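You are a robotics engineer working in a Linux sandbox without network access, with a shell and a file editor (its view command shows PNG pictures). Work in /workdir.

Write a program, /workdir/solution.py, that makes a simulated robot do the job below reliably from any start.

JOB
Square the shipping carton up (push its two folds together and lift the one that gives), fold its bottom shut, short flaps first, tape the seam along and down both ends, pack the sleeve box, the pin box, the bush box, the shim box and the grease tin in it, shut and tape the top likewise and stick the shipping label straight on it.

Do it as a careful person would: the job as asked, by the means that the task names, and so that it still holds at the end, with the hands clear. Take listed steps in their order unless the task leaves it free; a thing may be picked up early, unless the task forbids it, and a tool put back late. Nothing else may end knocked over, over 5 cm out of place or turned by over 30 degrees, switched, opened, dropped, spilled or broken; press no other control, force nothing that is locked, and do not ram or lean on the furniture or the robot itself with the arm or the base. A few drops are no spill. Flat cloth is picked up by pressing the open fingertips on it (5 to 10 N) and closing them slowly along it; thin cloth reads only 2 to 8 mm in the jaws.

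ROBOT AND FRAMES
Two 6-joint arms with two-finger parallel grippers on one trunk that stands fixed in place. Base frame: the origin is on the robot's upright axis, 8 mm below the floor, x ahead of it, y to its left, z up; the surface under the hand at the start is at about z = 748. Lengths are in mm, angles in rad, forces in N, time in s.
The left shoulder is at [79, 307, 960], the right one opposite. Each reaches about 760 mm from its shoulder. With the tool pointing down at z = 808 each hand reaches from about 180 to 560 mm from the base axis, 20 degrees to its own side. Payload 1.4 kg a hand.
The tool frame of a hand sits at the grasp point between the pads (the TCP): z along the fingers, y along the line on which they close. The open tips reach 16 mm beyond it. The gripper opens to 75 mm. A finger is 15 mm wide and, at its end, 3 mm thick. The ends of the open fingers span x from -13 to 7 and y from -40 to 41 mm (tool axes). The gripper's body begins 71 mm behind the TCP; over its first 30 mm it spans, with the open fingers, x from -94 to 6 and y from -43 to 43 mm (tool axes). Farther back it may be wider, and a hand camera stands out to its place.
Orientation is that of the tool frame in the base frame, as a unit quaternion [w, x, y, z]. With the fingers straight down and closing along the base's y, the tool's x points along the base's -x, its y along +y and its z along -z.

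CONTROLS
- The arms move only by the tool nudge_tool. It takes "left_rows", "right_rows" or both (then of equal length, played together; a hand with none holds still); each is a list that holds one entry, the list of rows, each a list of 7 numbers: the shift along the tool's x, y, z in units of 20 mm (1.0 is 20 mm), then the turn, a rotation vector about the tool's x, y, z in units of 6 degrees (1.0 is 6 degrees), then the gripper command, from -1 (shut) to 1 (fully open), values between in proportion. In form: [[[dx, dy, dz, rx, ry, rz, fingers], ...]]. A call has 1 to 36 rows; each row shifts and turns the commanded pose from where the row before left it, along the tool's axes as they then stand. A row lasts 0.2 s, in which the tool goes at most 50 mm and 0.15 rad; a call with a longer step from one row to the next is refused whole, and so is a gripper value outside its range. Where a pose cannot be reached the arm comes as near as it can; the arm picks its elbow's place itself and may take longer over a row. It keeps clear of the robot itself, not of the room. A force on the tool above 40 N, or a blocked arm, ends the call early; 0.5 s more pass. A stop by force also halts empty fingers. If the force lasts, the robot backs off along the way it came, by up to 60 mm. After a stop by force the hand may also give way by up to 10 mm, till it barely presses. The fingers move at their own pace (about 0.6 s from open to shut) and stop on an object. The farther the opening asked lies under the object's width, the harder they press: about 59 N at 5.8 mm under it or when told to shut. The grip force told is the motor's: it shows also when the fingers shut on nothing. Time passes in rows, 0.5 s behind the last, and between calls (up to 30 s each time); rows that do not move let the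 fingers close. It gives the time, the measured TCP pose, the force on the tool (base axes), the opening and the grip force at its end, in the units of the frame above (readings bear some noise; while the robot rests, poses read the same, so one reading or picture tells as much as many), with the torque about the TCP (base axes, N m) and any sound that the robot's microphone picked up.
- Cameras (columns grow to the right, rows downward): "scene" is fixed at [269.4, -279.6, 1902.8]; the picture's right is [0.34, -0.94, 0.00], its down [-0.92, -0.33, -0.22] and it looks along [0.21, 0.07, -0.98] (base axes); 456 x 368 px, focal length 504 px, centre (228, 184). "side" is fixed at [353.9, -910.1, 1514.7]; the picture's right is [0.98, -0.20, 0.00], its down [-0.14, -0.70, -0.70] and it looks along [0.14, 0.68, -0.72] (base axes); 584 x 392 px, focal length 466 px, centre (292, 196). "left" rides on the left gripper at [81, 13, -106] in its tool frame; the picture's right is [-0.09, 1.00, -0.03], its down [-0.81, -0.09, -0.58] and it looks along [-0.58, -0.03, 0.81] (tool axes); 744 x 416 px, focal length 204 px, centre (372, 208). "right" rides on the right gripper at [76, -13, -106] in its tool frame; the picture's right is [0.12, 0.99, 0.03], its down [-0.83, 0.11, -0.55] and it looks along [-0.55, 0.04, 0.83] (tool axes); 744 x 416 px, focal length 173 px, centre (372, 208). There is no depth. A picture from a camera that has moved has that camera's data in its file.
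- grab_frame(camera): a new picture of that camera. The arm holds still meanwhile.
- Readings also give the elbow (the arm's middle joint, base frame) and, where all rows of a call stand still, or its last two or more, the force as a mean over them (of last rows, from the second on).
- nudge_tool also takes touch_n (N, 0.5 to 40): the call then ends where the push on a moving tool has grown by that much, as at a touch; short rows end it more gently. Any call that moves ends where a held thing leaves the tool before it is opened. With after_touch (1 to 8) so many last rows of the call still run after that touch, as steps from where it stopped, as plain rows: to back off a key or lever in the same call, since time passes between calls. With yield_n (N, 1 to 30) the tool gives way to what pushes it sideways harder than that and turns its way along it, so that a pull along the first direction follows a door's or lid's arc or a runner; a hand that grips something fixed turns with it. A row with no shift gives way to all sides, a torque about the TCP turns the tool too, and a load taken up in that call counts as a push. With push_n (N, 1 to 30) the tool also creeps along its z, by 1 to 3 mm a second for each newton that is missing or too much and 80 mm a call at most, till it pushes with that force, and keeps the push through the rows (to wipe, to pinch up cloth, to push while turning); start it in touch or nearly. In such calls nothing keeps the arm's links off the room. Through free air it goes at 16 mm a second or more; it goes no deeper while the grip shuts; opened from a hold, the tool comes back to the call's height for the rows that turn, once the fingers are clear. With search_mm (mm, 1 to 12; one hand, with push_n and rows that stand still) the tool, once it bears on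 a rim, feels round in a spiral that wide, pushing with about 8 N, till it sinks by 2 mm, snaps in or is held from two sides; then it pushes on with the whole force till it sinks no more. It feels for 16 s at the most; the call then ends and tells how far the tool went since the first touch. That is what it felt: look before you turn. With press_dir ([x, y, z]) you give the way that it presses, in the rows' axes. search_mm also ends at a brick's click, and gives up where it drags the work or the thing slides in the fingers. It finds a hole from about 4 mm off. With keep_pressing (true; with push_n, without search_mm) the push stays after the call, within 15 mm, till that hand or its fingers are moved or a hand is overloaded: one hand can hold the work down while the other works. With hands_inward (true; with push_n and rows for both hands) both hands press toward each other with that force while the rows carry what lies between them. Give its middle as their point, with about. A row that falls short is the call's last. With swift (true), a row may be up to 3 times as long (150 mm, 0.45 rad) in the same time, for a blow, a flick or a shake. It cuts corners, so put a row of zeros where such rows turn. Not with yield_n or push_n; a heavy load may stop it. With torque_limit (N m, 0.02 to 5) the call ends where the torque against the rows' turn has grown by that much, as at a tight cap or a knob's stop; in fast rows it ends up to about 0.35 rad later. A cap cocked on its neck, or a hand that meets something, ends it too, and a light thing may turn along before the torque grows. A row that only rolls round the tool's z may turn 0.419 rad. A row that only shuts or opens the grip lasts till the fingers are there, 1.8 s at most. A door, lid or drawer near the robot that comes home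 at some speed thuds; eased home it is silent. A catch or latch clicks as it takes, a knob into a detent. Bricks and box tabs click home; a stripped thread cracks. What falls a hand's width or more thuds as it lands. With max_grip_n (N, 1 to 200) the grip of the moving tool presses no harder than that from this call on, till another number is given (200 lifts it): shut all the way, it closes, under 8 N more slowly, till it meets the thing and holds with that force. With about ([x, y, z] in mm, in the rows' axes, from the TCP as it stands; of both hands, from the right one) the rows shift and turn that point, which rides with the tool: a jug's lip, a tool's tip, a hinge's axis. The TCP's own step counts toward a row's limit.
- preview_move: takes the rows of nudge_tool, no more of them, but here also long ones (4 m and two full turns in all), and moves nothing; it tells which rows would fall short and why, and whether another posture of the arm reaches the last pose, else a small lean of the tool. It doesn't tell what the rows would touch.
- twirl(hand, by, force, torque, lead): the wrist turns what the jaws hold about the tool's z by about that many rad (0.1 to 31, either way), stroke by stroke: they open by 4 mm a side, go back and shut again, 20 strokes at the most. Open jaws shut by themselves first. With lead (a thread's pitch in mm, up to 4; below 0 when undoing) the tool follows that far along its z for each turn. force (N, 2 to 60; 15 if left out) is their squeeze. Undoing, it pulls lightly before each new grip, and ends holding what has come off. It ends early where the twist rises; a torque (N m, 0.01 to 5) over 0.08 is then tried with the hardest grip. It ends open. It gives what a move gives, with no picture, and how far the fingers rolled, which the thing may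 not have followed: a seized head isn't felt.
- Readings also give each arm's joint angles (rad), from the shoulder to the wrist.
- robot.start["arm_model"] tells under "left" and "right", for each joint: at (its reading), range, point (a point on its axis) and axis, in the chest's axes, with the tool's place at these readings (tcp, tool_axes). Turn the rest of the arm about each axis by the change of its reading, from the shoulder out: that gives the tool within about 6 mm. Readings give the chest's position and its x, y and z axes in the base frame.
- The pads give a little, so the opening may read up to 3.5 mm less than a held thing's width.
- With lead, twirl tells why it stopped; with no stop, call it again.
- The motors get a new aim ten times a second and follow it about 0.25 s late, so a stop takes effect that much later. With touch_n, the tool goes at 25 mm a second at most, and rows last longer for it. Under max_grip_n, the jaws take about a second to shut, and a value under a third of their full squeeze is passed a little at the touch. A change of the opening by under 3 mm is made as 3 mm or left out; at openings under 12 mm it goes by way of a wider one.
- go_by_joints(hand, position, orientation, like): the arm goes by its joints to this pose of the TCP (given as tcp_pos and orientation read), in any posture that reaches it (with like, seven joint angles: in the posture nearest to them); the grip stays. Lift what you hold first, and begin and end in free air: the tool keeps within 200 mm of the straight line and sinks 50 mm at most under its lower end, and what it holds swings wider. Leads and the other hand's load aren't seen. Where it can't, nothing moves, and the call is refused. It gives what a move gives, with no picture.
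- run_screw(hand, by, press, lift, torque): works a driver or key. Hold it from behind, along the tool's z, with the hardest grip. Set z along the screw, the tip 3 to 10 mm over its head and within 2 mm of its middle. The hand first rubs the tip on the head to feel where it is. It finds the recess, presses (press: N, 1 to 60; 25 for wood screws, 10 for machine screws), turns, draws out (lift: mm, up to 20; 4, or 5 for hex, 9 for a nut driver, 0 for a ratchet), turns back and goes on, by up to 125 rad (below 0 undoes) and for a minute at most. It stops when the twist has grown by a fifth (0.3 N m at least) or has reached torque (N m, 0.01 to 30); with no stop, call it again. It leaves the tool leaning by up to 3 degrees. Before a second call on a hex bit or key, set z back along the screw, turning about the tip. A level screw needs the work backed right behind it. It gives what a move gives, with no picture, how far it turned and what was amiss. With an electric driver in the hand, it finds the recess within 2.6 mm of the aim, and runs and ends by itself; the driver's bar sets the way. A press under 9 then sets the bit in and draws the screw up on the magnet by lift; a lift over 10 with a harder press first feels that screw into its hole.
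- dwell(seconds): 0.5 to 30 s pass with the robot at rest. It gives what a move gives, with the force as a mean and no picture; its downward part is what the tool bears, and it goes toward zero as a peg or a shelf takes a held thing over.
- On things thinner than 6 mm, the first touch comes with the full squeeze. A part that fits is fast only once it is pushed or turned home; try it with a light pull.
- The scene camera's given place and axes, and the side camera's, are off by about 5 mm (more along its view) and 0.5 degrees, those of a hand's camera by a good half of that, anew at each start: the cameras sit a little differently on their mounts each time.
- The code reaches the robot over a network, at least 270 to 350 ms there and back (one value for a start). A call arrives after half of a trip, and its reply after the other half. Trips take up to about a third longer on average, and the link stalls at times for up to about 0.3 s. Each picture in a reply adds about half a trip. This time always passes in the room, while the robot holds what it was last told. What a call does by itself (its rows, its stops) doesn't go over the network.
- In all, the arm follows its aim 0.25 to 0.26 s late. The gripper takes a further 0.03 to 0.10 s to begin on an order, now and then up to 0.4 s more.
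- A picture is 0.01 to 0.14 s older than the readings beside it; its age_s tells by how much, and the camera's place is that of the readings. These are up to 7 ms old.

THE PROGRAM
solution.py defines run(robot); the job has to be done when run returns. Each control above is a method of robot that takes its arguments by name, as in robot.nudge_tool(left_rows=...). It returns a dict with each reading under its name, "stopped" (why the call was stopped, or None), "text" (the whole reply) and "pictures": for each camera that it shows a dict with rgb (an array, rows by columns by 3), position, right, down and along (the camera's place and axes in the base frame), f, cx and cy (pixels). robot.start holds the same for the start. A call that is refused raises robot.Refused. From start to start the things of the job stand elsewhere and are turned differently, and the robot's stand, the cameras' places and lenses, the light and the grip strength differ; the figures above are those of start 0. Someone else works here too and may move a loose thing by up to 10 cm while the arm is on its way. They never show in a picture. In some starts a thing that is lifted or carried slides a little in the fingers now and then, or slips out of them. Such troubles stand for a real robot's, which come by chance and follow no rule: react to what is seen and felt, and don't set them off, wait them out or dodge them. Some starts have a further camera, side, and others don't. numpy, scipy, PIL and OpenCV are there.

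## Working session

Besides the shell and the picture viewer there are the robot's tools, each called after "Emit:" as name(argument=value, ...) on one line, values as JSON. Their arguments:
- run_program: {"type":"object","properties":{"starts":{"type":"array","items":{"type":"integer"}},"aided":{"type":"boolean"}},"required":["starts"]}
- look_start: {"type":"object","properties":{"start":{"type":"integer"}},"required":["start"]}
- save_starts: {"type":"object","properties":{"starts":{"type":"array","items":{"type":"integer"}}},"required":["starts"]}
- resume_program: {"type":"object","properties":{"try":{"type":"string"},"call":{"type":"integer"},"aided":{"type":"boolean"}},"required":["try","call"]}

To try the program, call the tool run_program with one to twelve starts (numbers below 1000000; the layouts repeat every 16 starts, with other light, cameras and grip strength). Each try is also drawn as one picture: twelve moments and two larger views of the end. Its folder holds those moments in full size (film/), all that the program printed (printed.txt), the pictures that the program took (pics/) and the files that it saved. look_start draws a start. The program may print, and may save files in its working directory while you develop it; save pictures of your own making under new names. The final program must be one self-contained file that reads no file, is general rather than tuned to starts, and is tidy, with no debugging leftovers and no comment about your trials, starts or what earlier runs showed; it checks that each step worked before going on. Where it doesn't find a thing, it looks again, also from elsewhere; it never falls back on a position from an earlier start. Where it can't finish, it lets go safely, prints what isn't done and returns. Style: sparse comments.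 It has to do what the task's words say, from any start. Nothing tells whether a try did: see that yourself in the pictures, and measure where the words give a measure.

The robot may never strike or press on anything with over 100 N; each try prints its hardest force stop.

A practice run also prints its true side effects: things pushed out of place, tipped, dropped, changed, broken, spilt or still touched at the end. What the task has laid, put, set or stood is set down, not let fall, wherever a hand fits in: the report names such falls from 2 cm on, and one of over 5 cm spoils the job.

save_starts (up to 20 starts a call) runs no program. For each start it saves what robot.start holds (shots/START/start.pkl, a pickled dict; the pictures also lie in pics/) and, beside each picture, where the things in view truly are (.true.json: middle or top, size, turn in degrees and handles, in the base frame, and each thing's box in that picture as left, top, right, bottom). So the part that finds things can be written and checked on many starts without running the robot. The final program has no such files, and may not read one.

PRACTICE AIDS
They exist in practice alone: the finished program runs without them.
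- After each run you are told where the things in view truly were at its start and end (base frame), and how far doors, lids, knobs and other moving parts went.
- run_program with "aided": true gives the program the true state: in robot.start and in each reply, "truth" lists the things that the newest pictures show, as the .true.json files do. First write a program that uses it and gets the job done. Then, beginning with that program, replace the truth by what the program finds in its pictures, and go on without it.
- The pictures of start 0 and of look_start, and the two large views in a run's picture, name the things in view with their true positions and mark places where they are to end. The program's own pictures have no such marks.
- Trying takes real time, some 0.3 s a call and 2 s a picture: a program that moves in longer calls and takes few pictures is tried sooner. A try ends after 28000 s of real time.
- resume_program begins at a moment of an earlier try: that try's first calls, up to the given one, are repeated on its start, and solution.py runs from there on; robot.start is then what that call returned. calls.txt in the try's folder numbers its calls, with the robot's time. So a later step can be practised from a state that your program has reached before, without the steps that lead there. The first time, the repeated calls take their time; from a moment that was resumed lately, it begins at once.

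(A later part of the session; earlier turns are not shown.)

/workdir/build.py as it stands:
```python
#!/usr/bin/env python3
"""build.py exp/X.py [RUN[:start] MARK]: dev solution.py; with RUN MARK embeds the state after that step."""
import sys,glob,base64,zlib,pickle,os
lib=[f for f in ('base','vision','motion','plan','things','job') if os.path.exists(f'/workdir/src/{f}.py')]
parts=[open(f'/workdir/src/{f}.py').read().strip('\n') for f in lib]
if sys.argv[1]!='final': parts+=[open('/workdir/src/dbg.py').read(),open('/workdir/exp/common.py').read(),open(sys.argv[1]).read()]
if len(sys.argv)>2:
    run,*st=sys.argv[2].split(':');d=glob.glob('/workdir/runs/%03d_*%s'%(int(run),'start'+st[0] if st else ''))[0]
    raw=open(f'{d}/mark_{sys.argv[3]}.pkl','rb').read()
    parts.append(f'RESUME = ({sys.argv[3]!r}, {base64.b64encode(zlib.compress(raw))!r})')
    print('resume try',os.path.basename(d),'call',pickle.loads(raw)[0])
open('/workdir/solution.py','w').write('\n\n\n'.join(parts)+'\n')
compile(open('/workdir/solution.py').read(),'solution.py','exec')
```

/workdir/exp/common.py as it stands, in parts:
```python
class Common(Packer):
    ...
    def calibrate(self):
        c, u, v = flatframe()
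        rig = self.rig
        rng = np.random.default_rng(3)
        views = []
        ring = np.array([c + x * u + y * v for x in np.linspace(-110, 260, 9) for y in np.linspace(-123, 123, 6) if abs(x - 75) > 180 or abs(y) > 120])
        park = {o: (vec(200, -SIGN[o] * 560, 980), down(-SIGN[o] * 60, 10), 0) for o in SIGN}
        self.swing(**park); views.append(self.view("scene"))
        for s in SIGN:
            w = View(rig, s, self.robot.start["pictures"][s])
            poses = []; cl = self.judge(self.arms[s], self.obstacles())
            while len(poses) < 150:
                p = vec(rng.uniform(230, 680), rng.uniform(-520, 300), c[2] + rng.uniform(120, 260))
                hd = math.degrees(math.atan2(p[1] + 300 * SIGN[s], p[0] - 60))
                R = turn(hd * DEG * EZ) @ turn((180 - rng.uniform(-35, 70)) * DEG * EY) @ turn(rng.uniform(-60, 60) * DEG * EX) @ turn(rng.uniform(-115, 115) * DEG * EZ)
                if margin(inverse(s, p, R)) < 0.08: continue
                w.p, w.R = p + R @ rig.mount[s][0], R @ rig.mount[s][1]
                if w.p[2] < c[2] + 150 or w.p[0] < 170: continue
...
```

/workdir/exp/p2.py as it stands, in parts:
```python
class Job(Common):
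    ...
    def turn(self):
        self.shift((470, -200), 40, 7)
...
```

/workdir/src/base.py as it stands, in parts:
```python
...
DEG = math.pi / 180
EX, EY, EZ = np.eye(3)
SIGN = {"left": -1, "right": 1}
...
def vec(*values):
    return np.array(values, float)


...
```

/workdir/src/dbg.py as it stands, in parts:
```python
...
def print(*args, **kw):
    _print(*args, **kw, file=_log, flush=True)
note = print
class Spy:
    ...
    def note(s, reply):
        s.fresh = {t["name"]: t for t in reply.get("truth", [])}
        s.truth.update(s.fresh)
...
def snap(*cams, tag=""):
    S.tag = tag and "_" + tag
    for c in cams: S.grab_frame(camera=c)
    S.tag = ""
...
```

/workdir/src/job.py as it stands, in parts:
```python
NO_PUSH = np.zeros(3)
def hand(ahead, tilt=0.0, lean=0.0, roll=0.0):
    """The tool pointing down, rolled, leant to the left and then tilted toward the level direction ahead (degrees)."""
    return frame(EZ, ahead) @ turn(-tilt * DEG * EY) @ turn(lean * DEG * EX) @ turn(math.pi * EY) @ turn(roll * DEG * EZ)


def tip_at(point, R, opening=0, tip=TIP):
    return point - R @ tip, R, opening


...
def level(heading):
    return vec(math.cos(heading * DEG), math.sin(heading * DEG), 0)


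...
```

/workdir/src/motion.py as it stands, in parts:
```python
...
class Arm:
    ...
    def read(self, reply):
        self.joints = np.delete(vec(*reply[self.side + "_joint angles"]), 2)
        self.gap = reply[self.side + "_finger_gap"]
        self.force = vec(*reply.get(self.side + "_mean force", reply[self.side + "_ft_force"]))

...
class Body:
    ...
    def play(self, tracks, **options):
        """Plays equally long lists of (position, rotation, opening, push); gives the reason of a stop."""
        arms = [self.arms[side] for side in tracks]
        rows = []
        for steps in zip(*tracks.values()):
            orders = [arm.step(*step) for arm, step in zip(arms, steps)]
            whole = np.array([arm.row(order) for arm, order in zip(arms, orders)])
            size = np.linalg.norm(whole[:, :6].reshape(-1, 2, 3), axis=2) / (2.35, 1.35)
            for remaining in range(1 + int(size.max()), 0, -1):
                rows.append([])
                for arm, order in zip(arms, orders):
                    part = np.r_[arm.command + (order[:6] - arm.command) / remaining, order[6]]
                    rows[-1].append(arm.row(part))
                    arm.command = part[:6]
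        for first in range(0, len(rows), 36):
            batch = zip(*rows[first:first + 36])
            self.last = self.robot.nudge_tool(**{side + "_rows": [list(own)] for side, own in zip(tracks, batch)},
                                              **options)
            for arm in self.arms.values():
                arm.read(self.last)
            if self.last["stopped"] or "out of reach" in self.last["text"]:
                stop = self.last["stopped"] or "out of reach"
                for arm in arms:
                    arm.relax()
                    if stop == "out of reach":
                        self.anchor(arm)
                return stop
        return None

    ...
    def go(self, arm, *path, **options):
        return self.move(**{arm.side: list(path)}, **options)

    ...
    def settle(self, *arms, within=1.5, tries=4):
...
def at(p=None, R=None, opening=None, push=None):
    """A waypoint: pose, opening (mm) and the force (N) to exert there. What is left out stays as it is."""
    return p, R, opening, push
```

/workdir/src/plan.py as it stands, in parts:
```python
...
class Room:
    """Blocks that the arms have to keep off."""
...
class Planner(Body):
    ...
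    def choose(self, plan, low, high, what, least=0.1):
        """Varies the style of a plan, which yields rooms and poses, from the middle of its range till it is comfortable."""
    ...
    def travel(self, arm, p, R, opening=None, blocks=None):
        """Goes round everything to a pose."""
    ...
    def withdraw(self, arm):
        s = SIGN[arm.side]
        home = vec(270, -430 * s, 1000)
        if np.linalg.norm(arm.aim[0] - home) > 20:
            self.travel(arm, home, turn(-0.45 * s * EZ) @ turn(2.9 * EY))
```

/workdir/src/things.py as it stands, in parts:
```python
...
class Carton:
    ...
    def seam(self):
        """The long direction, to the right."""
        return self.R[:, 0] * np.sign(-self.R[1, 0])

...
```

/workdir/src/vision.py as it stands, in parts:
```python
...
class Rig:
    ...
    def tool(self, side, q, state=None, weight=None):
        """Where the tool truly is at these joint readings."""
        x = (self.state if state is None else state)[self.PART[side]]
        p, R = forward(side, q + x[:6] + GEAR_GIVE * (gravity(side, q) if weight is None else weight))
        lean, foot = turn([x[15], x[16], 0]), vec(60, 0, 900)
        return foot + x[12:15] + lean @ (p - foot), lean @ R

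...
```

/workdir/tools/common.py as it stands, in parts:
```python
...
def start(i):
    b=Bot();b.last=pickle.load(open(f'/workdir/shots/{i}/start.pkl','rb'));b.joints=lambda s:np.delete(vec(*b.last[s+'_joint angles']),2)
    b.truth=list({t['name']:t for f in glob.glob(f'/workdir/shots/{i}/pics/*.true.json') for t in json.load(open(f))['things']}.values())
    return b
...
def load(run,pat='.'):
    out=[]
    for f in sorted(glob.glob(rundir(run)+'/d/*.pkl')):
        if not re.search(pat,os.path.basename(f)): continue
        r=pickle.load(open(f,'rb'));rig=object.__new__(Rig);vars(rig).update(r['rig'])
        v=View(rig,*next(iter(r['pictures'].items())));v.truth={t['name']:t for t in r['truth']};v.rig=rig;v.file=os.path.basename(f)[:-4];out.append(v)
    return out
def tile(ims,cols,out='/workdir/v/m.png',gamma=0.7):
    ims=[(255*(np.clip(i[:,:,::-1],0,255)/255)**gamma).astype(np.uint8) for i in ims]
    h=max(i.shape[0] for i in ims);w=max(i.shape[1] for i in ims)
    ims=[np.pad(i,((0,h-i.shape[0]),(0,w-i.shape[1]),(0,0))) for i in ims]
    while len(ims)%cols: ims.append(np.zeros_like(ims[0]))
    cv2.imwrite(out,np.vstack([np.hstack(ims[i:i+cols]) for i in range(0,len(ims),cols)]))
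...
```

```bash
cd /workdir && ./lg | cut -c1-220; ./tx | tail -5; ./mont.py last . 4 0.62; cat > /tmp/a.py <<'E'
exec(open('/workdir/tools/common.py').read())
v=load('last')[0]
tile([cv2.resize(v.rgb[::-1,::-1],None,fx=1.6,fy=1.6)],1,'/workdir/v/m2.png')
E
python3 /tmp/a.py
```

```text
no look [ 640. -150.  900.]
== leaflet call 618 t 1398
label [78.1  7.1  0.2] 1.0 1 
no look [532.5  12.6 853. ]
 l [609. 136. 825.] off [-1.3 -0.1 -0.7] F [-5.1  1.8  2.6]
0.2 {'name': 'shipping label', 'centre': [667.0, 137.0, 827.0], 'size': [76.0, 114.0, 0.0], 'yaw': -92.0, 'tilt': 0, 'foot_top_z': [823.0, 831.0]}
{'name': 'shipping label', 'centre': [666.0, 138.0, 828.0], 'size': [76.0, 114.0, 0.0], 'yaw': -92.0, 'tilt': 2, 'foot_top_z': [823.0, 833.0]} l [609. 136. 838.] off [-1.5 -0.6 -3.6] F [ 3.7 -3.1 -5.5]
{'name': 'shipping label', 'centre': [661.0, 140.0, 839.0], 'size': [76.0, 114.0, 0.0], 'yaw': -92.0, 'tilt': 17, 'foot_top_z': [823.0, 854.0]} l [604. 135. 859.] off [-1.2 -1.3 -2.4] F [ 2.6 -1.4 -3.2]
{'name': 'shipping label', 'centre': [632.0, 142.0, 853.0], 'size': [76.0, 114.0, 0.0], 'yaw': -92.0, 'tilt': 28, 'foot_top_z': [828.0, 877.0]} l [579. 136. 882.] off [-0.9 -1.  -4.3] F [ 3.7 -1.6 -5.3]
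{'name': 'shipping label', 'centre': [533.0, 145.0, 863.0], 'size': [76.0, 114.0, 0.0], 'yaw': -92.0, 'tilt': 29, 'foot_top_z': [838.0, 887.0]} l [479. 140. 891.] off [-0.9 -0.4 -5.1] F [ 2.5 -0.6 -3.4]
{'name': 'shipping label', 'centre': [445.0, -214.0, 934.0], 'size': [76.0, 114.0, 0.0], 'yaw': -142.0, 'tilt': 35, 'foot_top_z': [903.0, 965.0]} [ 419.2 -185.2  961.6]
== peel call 642 t 1437
/workdir/runs/077_start6 10
```

View /workdir/v/m.png

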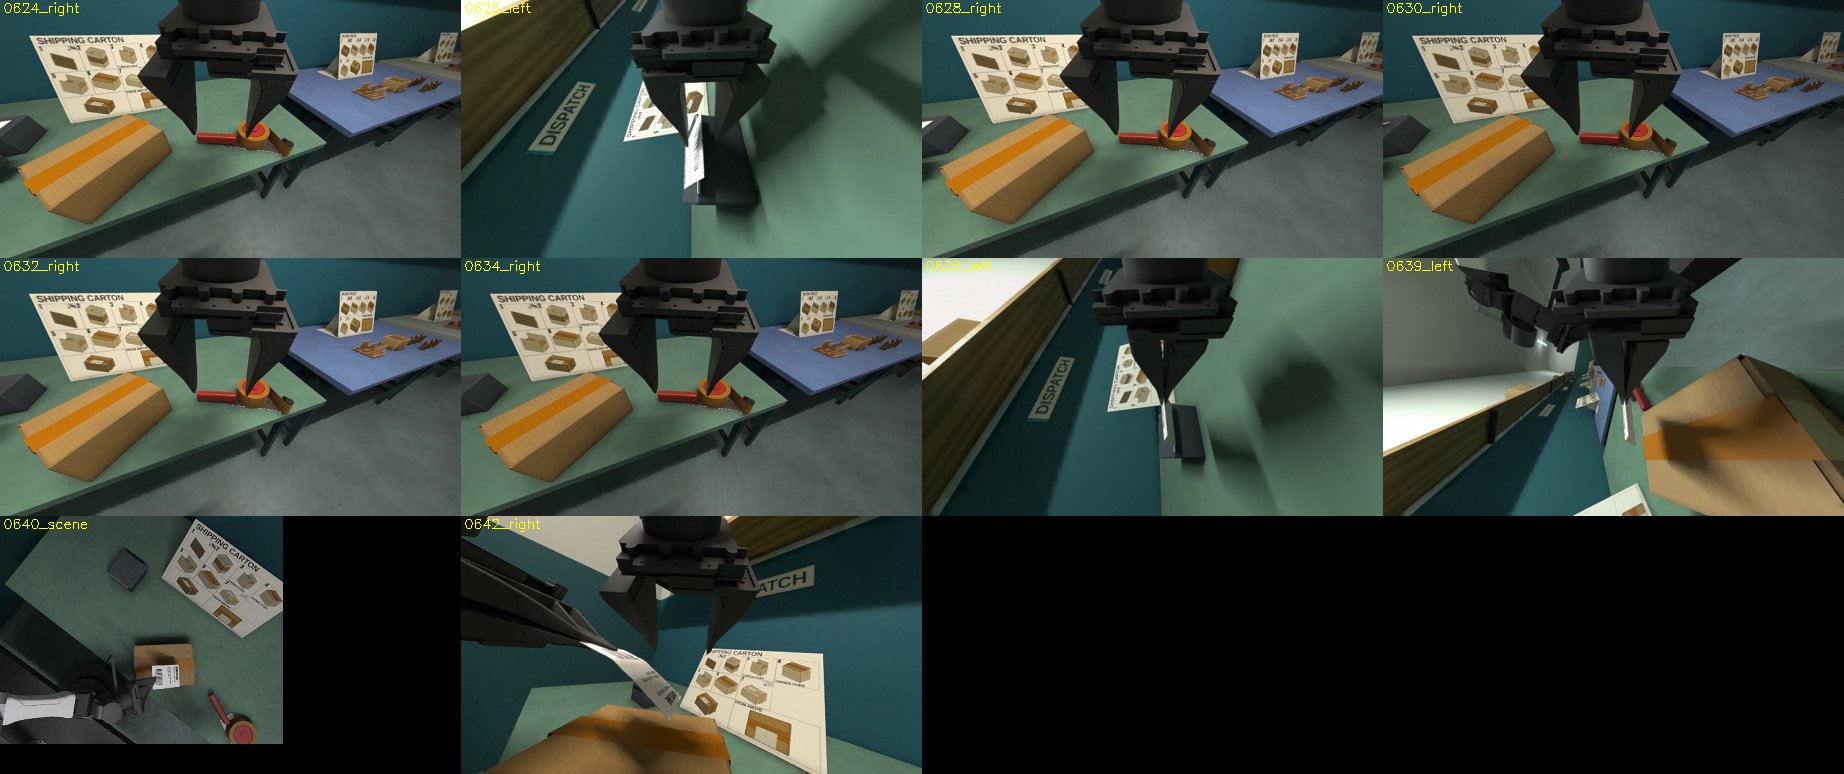

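View /workdir/v/m2.png

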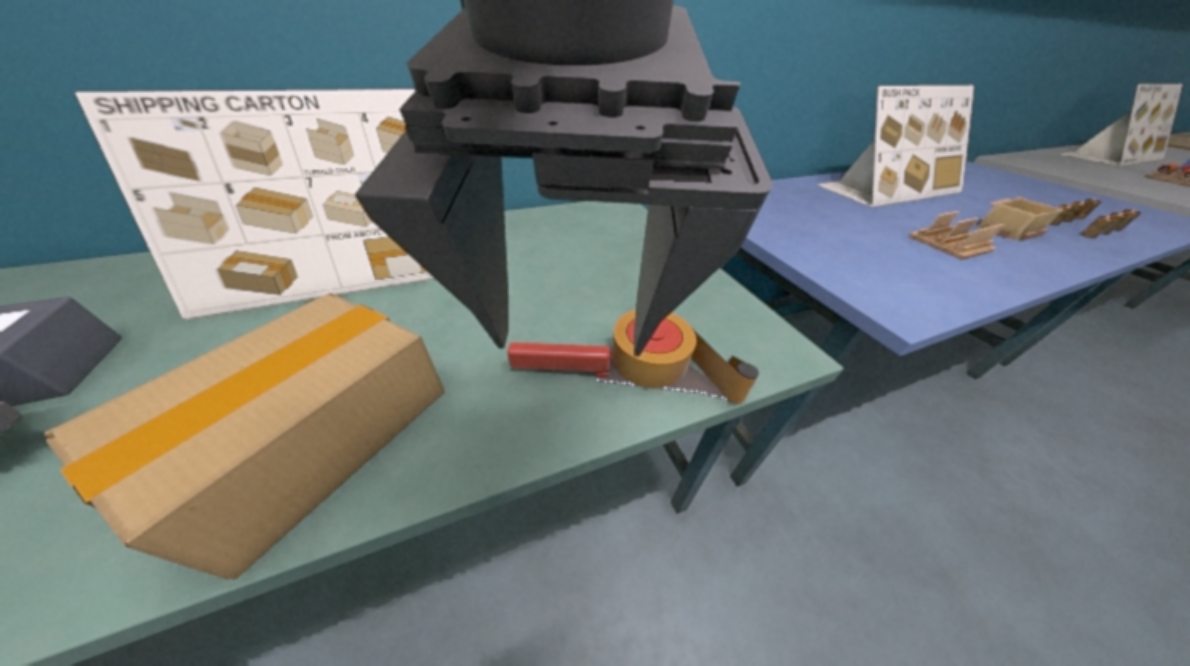

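```bash
cd /workdir && cat > /tmp/a.py <<'E'
exec(open('/workdir/tools/common.py').read())
v=load('last','0642')[0]
im=v.rgb[::-1,::-1]
a=cv2.resize(im[200:416,340:620],None,fx=4,fy=4,interpolation=cv2.INTER_CUBIC)
tile([a],1)
E
python3 /tmp/a.py
```

```text
(no output)
```

View /workdir/v/m.png

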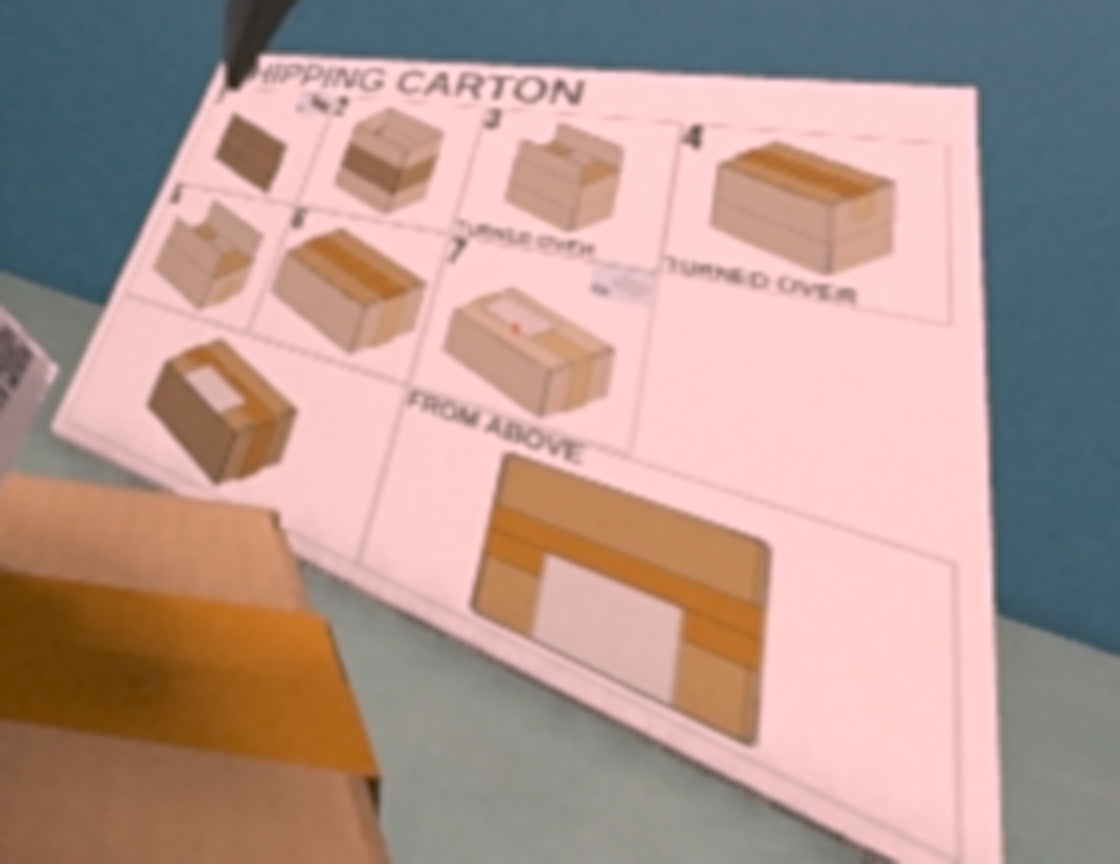

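```bash
cd /workdir
cat > exp/l2.py <<'E'
class Job(Common):
    def stick(self):
        left, right, carton = self.left, self.right, self.carton
        S.truth.pop("shipping label", 0)
        obstacles = self.obstacles(); room = Room(obstacles)
        v = carton.seam; goal = carton.p + 50 * EZ + 38 * carton.ahead
        def tell(tag):
            t = S.fresh.get("shipping label"); S.truth.pop("shipping label", 0)
            if t: d = vec(*t["centre"]) - goal; note(tag, vec(d @ v, d @ carton.ahead, d[2]), t["yaw"], t["tilt"], t["foot_top_z"], [l for l in self.last["text"].split("\n") if "heard" in l])
        def lay(angle, opening=0, back=0):
            R = hand(turn(self.style[1] * DEG * EZ) @ v, 62, 0, 90)
            return tip_at(goal + (57 - back - 101 * math.cos(angle * DEG)) * v + 101 * math.sin(angle * DEG) * EZ, R, opening)
        def dab(along, up, heading, tilt, roll):
            return tip_at(goal + along * v + up * EZ, hand(level(heading), tilt, 0, roll))
        def plan(*style):
            for along in (45, 0):
                for up in (2, 30): yield room, {"right": dab(along, up, *style), "left": lay(4)}
        self.withdraw(right)
        style = self.choose(plan, (0, 0, -90), (120, 35, 90), "dab")
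        self.travel(left, *lay(50), blocks=obstacles); self.settle(left); tell("hover")
        for a in (40, 30, 20, 10, 4):
            self.go(left, lay(a), speed=40, rest=1); tell(a)
        self.settle(left); tell("down")
        self.travel(right, *dab(45, 30, *style), blocks=obstacles); self.settle(right); snap("right", "left")
        for along in (45, 22, 0):
            self.go(right, dab(along, 12, *style), dab(along, 0, *style), at(push=-8 * EZ), speed=40, rest=3); tell(("dab", along))
            self.go(right, at(push=NO_PUSH), dab(along, 12, *style), speed=40) if along else 0
        snap("right", "left")
        self.go(left, lay(7, 10), rest=3); tell("open"); snap("right", "left")
        self.go(left, lay(7, 10, 40), speed=30, rest=1); tell("out"); snap("right", "left")
        self.go(right, at(push=NO_PUSH), dab(0, 20, *style), speed=40); tell("free")
        self.withdraw(left)
        for along in (-22, -45):
            self.go(right, dab(along, 12, *style), dab(along, 0, *style), at(push=-8 * EZ), speed=40, rest=3); tell(("dab", along))
            self.go(right, at(push=NO_PUSH), dab(along, 12, *style), speed=40)
        self.go(right, dab(along, 70, *style)); tell("end"); snap("right", "scene")
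STEPS = ["peel", "stick"]
E
./build.py exp/l2.py 77 peel
```

```text
resume try 077_start6 call 642
```

Emit:
resume_program(try="077_start6", call=642, aided=true)

```text
start 6: the program ran to its end; ended at 1506 s after 40 calls; force stops 0; side effects: none; picture: runs/078_start6/film.png
truly, at the start (base frame, mm): shipping carton middle [510.0, -92.0, 750.0], turned -80.0 degrees; sleeve box middle [406.0, 142.0, 762.0], turned -83.0 degrees; shipping carton inside top [469.0, -99.0, 826.0], turned -80.0 degrees; pin box middle [507.0, 183.0, 762.0], turned 64.0 degrees; bush box middle [390.0, 277.0, 764.0], turned 160.0 degrees; shim box middle [563.0, 117.0, 761.0], turned 174.0 degrees; grease tin middle [547.0, 291.0, 763.0], turned 33.0 degrees; shipping label middle [667.0, 138.0, 823.0], turned -92.0 degrees; shipping carton left bottom flap middle [423.0, -72.0, 756.0], turned to 0.0 degrees (shut 90.0, open 0.0); shipping carton front bottom flap middle [426.0, -107.0, 750.0], turned to 0.0 degrees (shut 90.0, open 0.0); shipping carton left wall middle [504.0, -57.0, 756.0], turned to 2.0 degrees (shut 90.0, open 0.0); shipping carton back bottom flap middle [453.0, -255.0, 759.0], turned to 0.0 degrees (shut 90.0, open 0.0); shipping carton right bottom flap middle [463.0, -289.0, 752.0], turned to -0.0 degrees (shut 90.0, open 0.0); shipping carton back wall middle [538.0, -239.0, 759.0], turned to 178.0 degrees (shut 90.0, open 0.0); shipping carton left top flap middle [585.0, -42.0, 756.0], turned to 0.0 degrees (shut 90.0, open 0.0); shipping carton front top flap middle [595.0, -76.0, 750.0], turned to 0.0 degrees (shut 90.0, open 0.0)
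truly, at the end (base frame, mm): shipping carton middle [533.0, -149.0, 798.0], turned -53.0 degrees; shipping label middle [509.0, -171.0, 848.0], turned -141.0 degrees; shipping carton left top flap middle [428.0, -138.0, 842.0], turned to 89.9 degrees (shut 90.0, open 0.0); shipping carton front top flap middle [502.0, -172.0, 846.0], turned to 90.2 degrees (shut 90.0, open 0.0); shipping carton back top flap middle [442.0, -220.0, 846.0], turned to 90.1 degrees (shut 90.0, open 0.0); shipping carton left wall middle [404.0, -107.0, 798.0], turned to 89.4 degrees (shut 90.0, open 0.0); shipping carton right top flap middle [516.0, -255.0, 842.0], turned to 89.9 degrees (shut 90.0, open 0.0); shipping carton back wall middle [411.0, -243.0, 798.0], turned to 90.6 degrees (shut 90.0, open 0.0); shipping carton front bottom flap middle [502.0, -172.0, 750.0], turned to 90.0 degrees (shut 90.0, open 0.0); shipping carton right wall middle [540.0, -285.0, 798.0], turned to 89.4 degrees (shut 90.0, open 0.0); label feeder middle [693.0, 137.0, 785.0], turned -92.0 degrees; leaflet middle [855.0, -199.0, 881.0], turned -92.0 degrees
truly, parts that move: shipping carton left bottom flap turns from 90 (shut) to 0 (open) degrees: 0 at the start, 0 to 89.7 on the way, 89.7 at the end; shipping carton front bottom flap turns from 90 (shut) to 0 (open) degrees: 0 at the start, 0 to 90 on the way, 90 at the end; shipping carton left wall turns from 90 (shut) to 0 (open) degrees: 2 at the start, 2 to 89.4 on the way, 89.4 at the end; shipping carton back bottom flap turns from 90 (shut) to 0 (open) degrees: 0 at the start, 0 to 0 on the way, 0 at the end; shipping carton right bottom flap turns from 90 (shut) to 0 (open) degrees: -0 at the start, -0 to -0 on the way, -0 at the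 end; shipping carton back wall turns from 90 (shut) to 0 (open) degrees: 178 at the start, 90.6 to 178 on the way, 90.6 at the end; shipping carton left top flap turns from 90 (shut) to 0 (open) degrees: 0 at the start, 0 to 90 on the way, 89.9 at the end; shipping carton front top flap turns from 90 (shut) to 0 (open) degrees: 0 at the start, 0 to 90.3 on the way, 90.2 at the end
```

```bash
cd /workdir && ./lg | cut -c1-220; ./mont.py last . 4 0.62
```

```text
dab [60.  17.5  0. ] 1.0 1 
hover [26.7  7.3 43.2] -141.0 42 [855.0, 931.0] []
40 [17.5  6.8 29.2] -141.0 34 [848.0, 911.0] []
30 [11.1  6.6 23.2] -141.0 26 [848.0, 898.0] []
20 [ 6.1  6.7 19.2] -141.0 20 [848.0, 890.0] []
10 [ 2.5  6.9 10.2] -141.0 5 [848.0, 872.0] []
4 [3.9 7.1 8.2] -141.0 4 [848.0, 869.0] []
down [3.9 7.1 8.2] -142.0 3 [848.0, 868.0] []
('dab', 45) [3.1 7.7 7.2] -142.0 1 [848.0, 867.0] []
('dab', 22) [3.1 7.7 7.2] -142.0 0 [848.0, 866.0] []
('dab', 0) [3.1 7.7 7.2] -141.0 0 [848.0, 866.0] []
open [1.7 7.5 3.2] -141.0 0 [848.0, 858.0] []
out [1.7 7.5 0.2] -141.0 0 [848.0, 853.0] []
free [ 1.7  7.5 -1.8] -141.0 0 [848.0, 849.0] []
('dab', -22) [ 1.7  7.5 -1.8] -141.0 0 [848.0, 849.0] []
('dab', -45) [ 1.7  7.5 -1.8] -141.0 0 [847.0, 849.0] []
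end [ 1.7  7.5 -1.8] -141.0 0 [848.0, 849.0] []
== stick call 682 t 1505
/workdir/runs/078_start6 10
```

View /workdir/v/m.png

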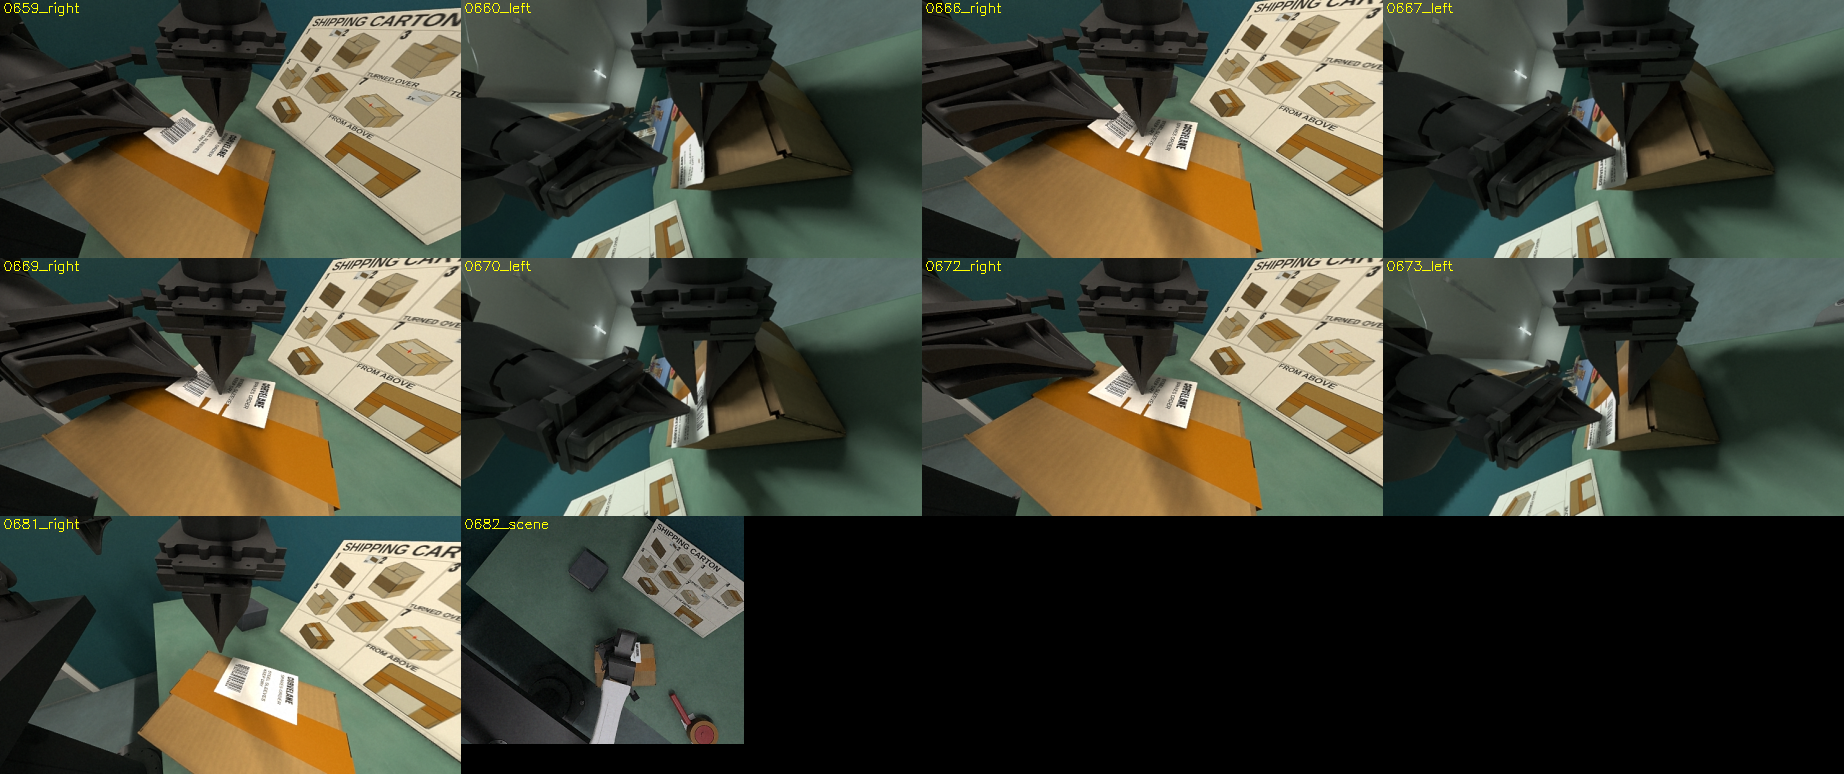

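```bash
cd /workdir && cat > /tmp/a.py <<'E'
exec(open('/workdir/tools/common.py').read())
import collections
ims=[];names=collections.Counter()
for i in range(32):
    b=start(i)
    for t in b.truth:
        if 'carton' not in t['name']: names[t['name']]+=1
    if i<16:
        im=b.last['pictures']['scene']['rgb'].copy();cv2.putText(im,str(i),(3,20),0,.7,(255,255,0),2);ims.append(im)
print(names);print([(i.shape,) for i in ims][:5])
tile(ims,4,gamma=.8)
E
python3 /tmp/a.py
```

```text
Counter({'sleeve box': 32, 'pin box': 32, 'bush box': 32, 'shim box': 32, 'grease tin': 32, 'shipping label': 32, 'label feeder': 6, 'red tape gun': 1})
[((368, 456, 3),), ((368, 456, 3),), ((368, 456, 3),), ((368, 456, 3),), ((368, 456, 3),)]
```

View /workdir/v/m.png

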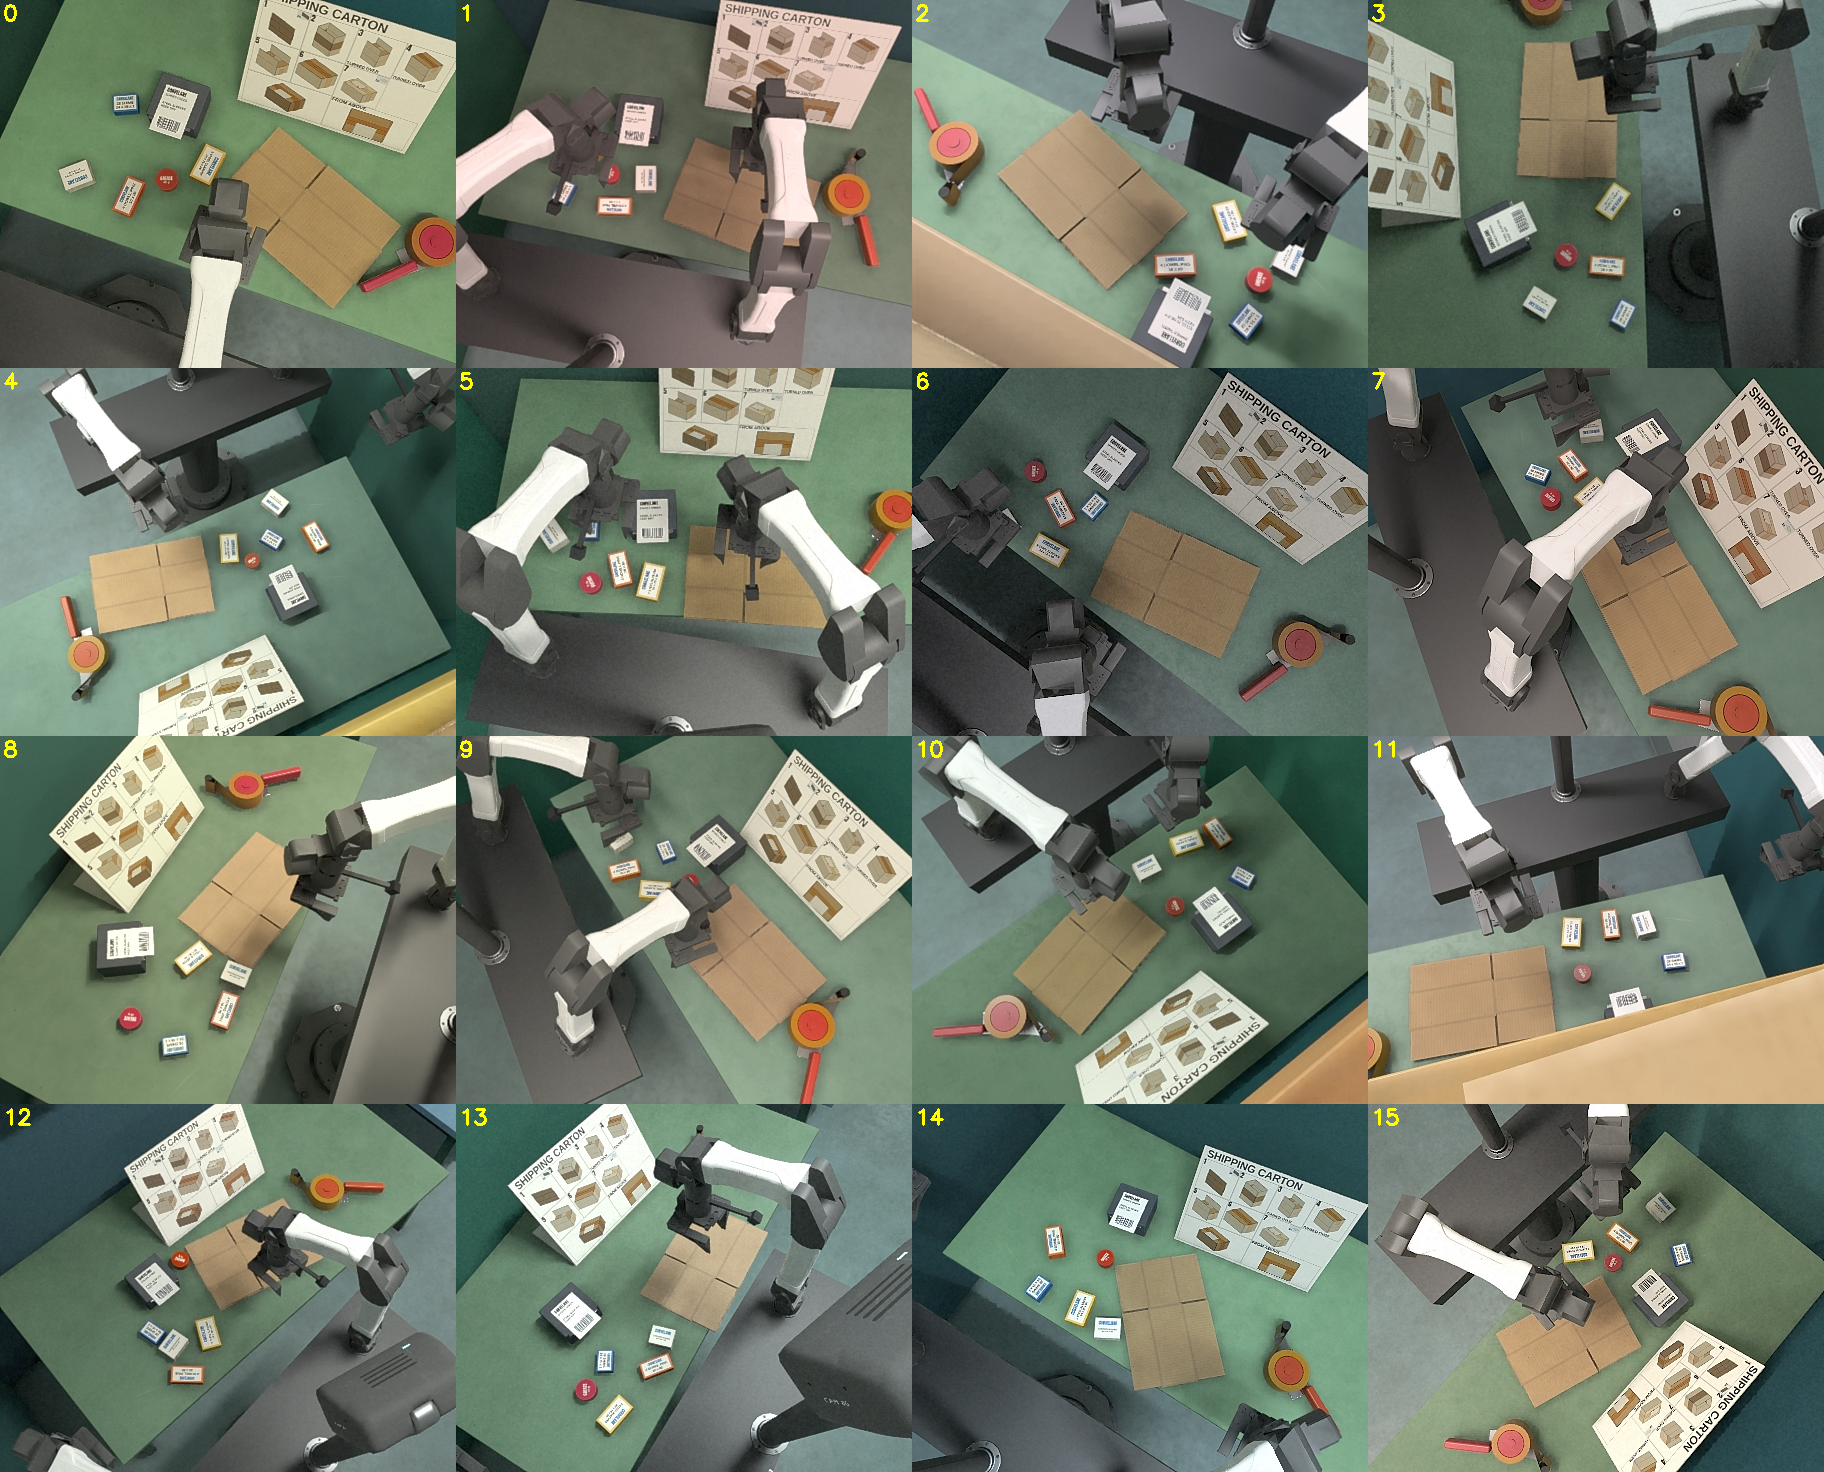

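```bash
cd /workdir && cat > /tmp/a.py <<'E'
exec(open('/workdir/tools/common.py').read())
ims=[]
for i in range(32):
    b=start(i)
    if i<16: print(i,[np.round(b.last[s+'_tcp_pos']).tolist() for s in SIGN],np.round(b.last['pictures']['scene']['position']),b.last['pictures']['scene']['f'],np.round(start(i+16).last['pictures']['scene']['position']),'side' in b.last['pictures'],'side' in start(i+16).last['pictures'])
    if 'side' in b.last['pictures'] and len(ims)<9:
        im=b.last['pictures']['side']['rgb'].copy();cv2.putText(im,str(i),(3,20),0,.7,(255,255,0),2);ims.append(im)
tile(ims,3,gamma=.7)
E
python3 /tmp/a.py
```

```text
0 [[295.0, 406.0, 960.0], [312.0, -241.0, 983.0]] [ 269. -280. 1903.] 504.0 [ 268. -292. 1900.] True True
1 [[314.0, 102.0, 950.0], [376.0, -262.0, 949.0]] [ 126. -141. 1816.] 403.7 [ -13.  -56. 1770.] True True
2 [[374.0, 194.0, 950.0], [312.0, -112.0, 990.0]] [ 753.   79. 1716.] 469.0 [ 750.  246. 1816.] True True
3 [[299.0, 402.0, 957.0], [288.0, -270.0, 1026.0]] [ 429.  123. 1874.] 471.7 [ 706. -435. 2168.] True True
4 [[365.0, 462.0, 948.0], [332.0, -212.0, 991.0]] [ 693. -166. 1879.] 359.5 [ 343. -369. 1838.] True True
5 [[339.0, 201.0, 963.0], [319.0, -88.0, 963.0]] [  73.   -7. 1763.] 407.0 [ 108.  -32. 2133.] True True
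6 [[329.0, 220.0, 962.0], [262.0, -77.0, 995.0]] [ 468.  -85. 1804.] 410.2 [ 319. -280. 1750.] True True
7 [[360.0, 160.0, 944.0], [364.0, -147.0, 944.0]] [ 220. -372. 1721.] 415.4 [ 485. -312. 1741.] True True
8 [[252.0, 478.0, 1012.0], [306.0, -128.0, 957.0]] [ 345.  371. 1810.] 424.1 [ 173.  415. 2154.] True True
9 [[309.0, 128.0, 954.0], [330.0, -214.0, 954.0]] [ 225. -525. 2062.] 505.5 [ 303. -280. 1840.] True True
10 [[320.0, 90.0, 958.0], [346.0, -188.0, 958.0]] [ 643. -249. 1777.] 368.4 [ 546.  -18. 1866.] True True
11 [[385.0, 425.0, 949.0], [314.0, -239.0, 1010.0]] [ 763. -193. 1844.] 416.0 [ 434.  396. 2186.] True True
12 [[295.0, 406.0, 951.0], [299.0, -257.0, 953.0]] [  53.  223. 2185.] 505.5 [ 564.  -96. 1901.] True True
13 [[390.0, 420.0, 947.0], [284.0, -305.0, 985.0]] [  68.  164. 1826.] 405.8 [  88.  144. 1836.] True True
14 [[331.0, 514.0, 947.0], [257.0, -468.0, 998.0]] [ 215. -256. 1857.] 405.1 [ 148. -184. 1793.] True True
15 [[261.0, 77.0, 1000.0], [354.0, -171.0, 951.0]] [ 496. -140. 1798.] 347.1 [ 281. -205. 1784.] True True
```

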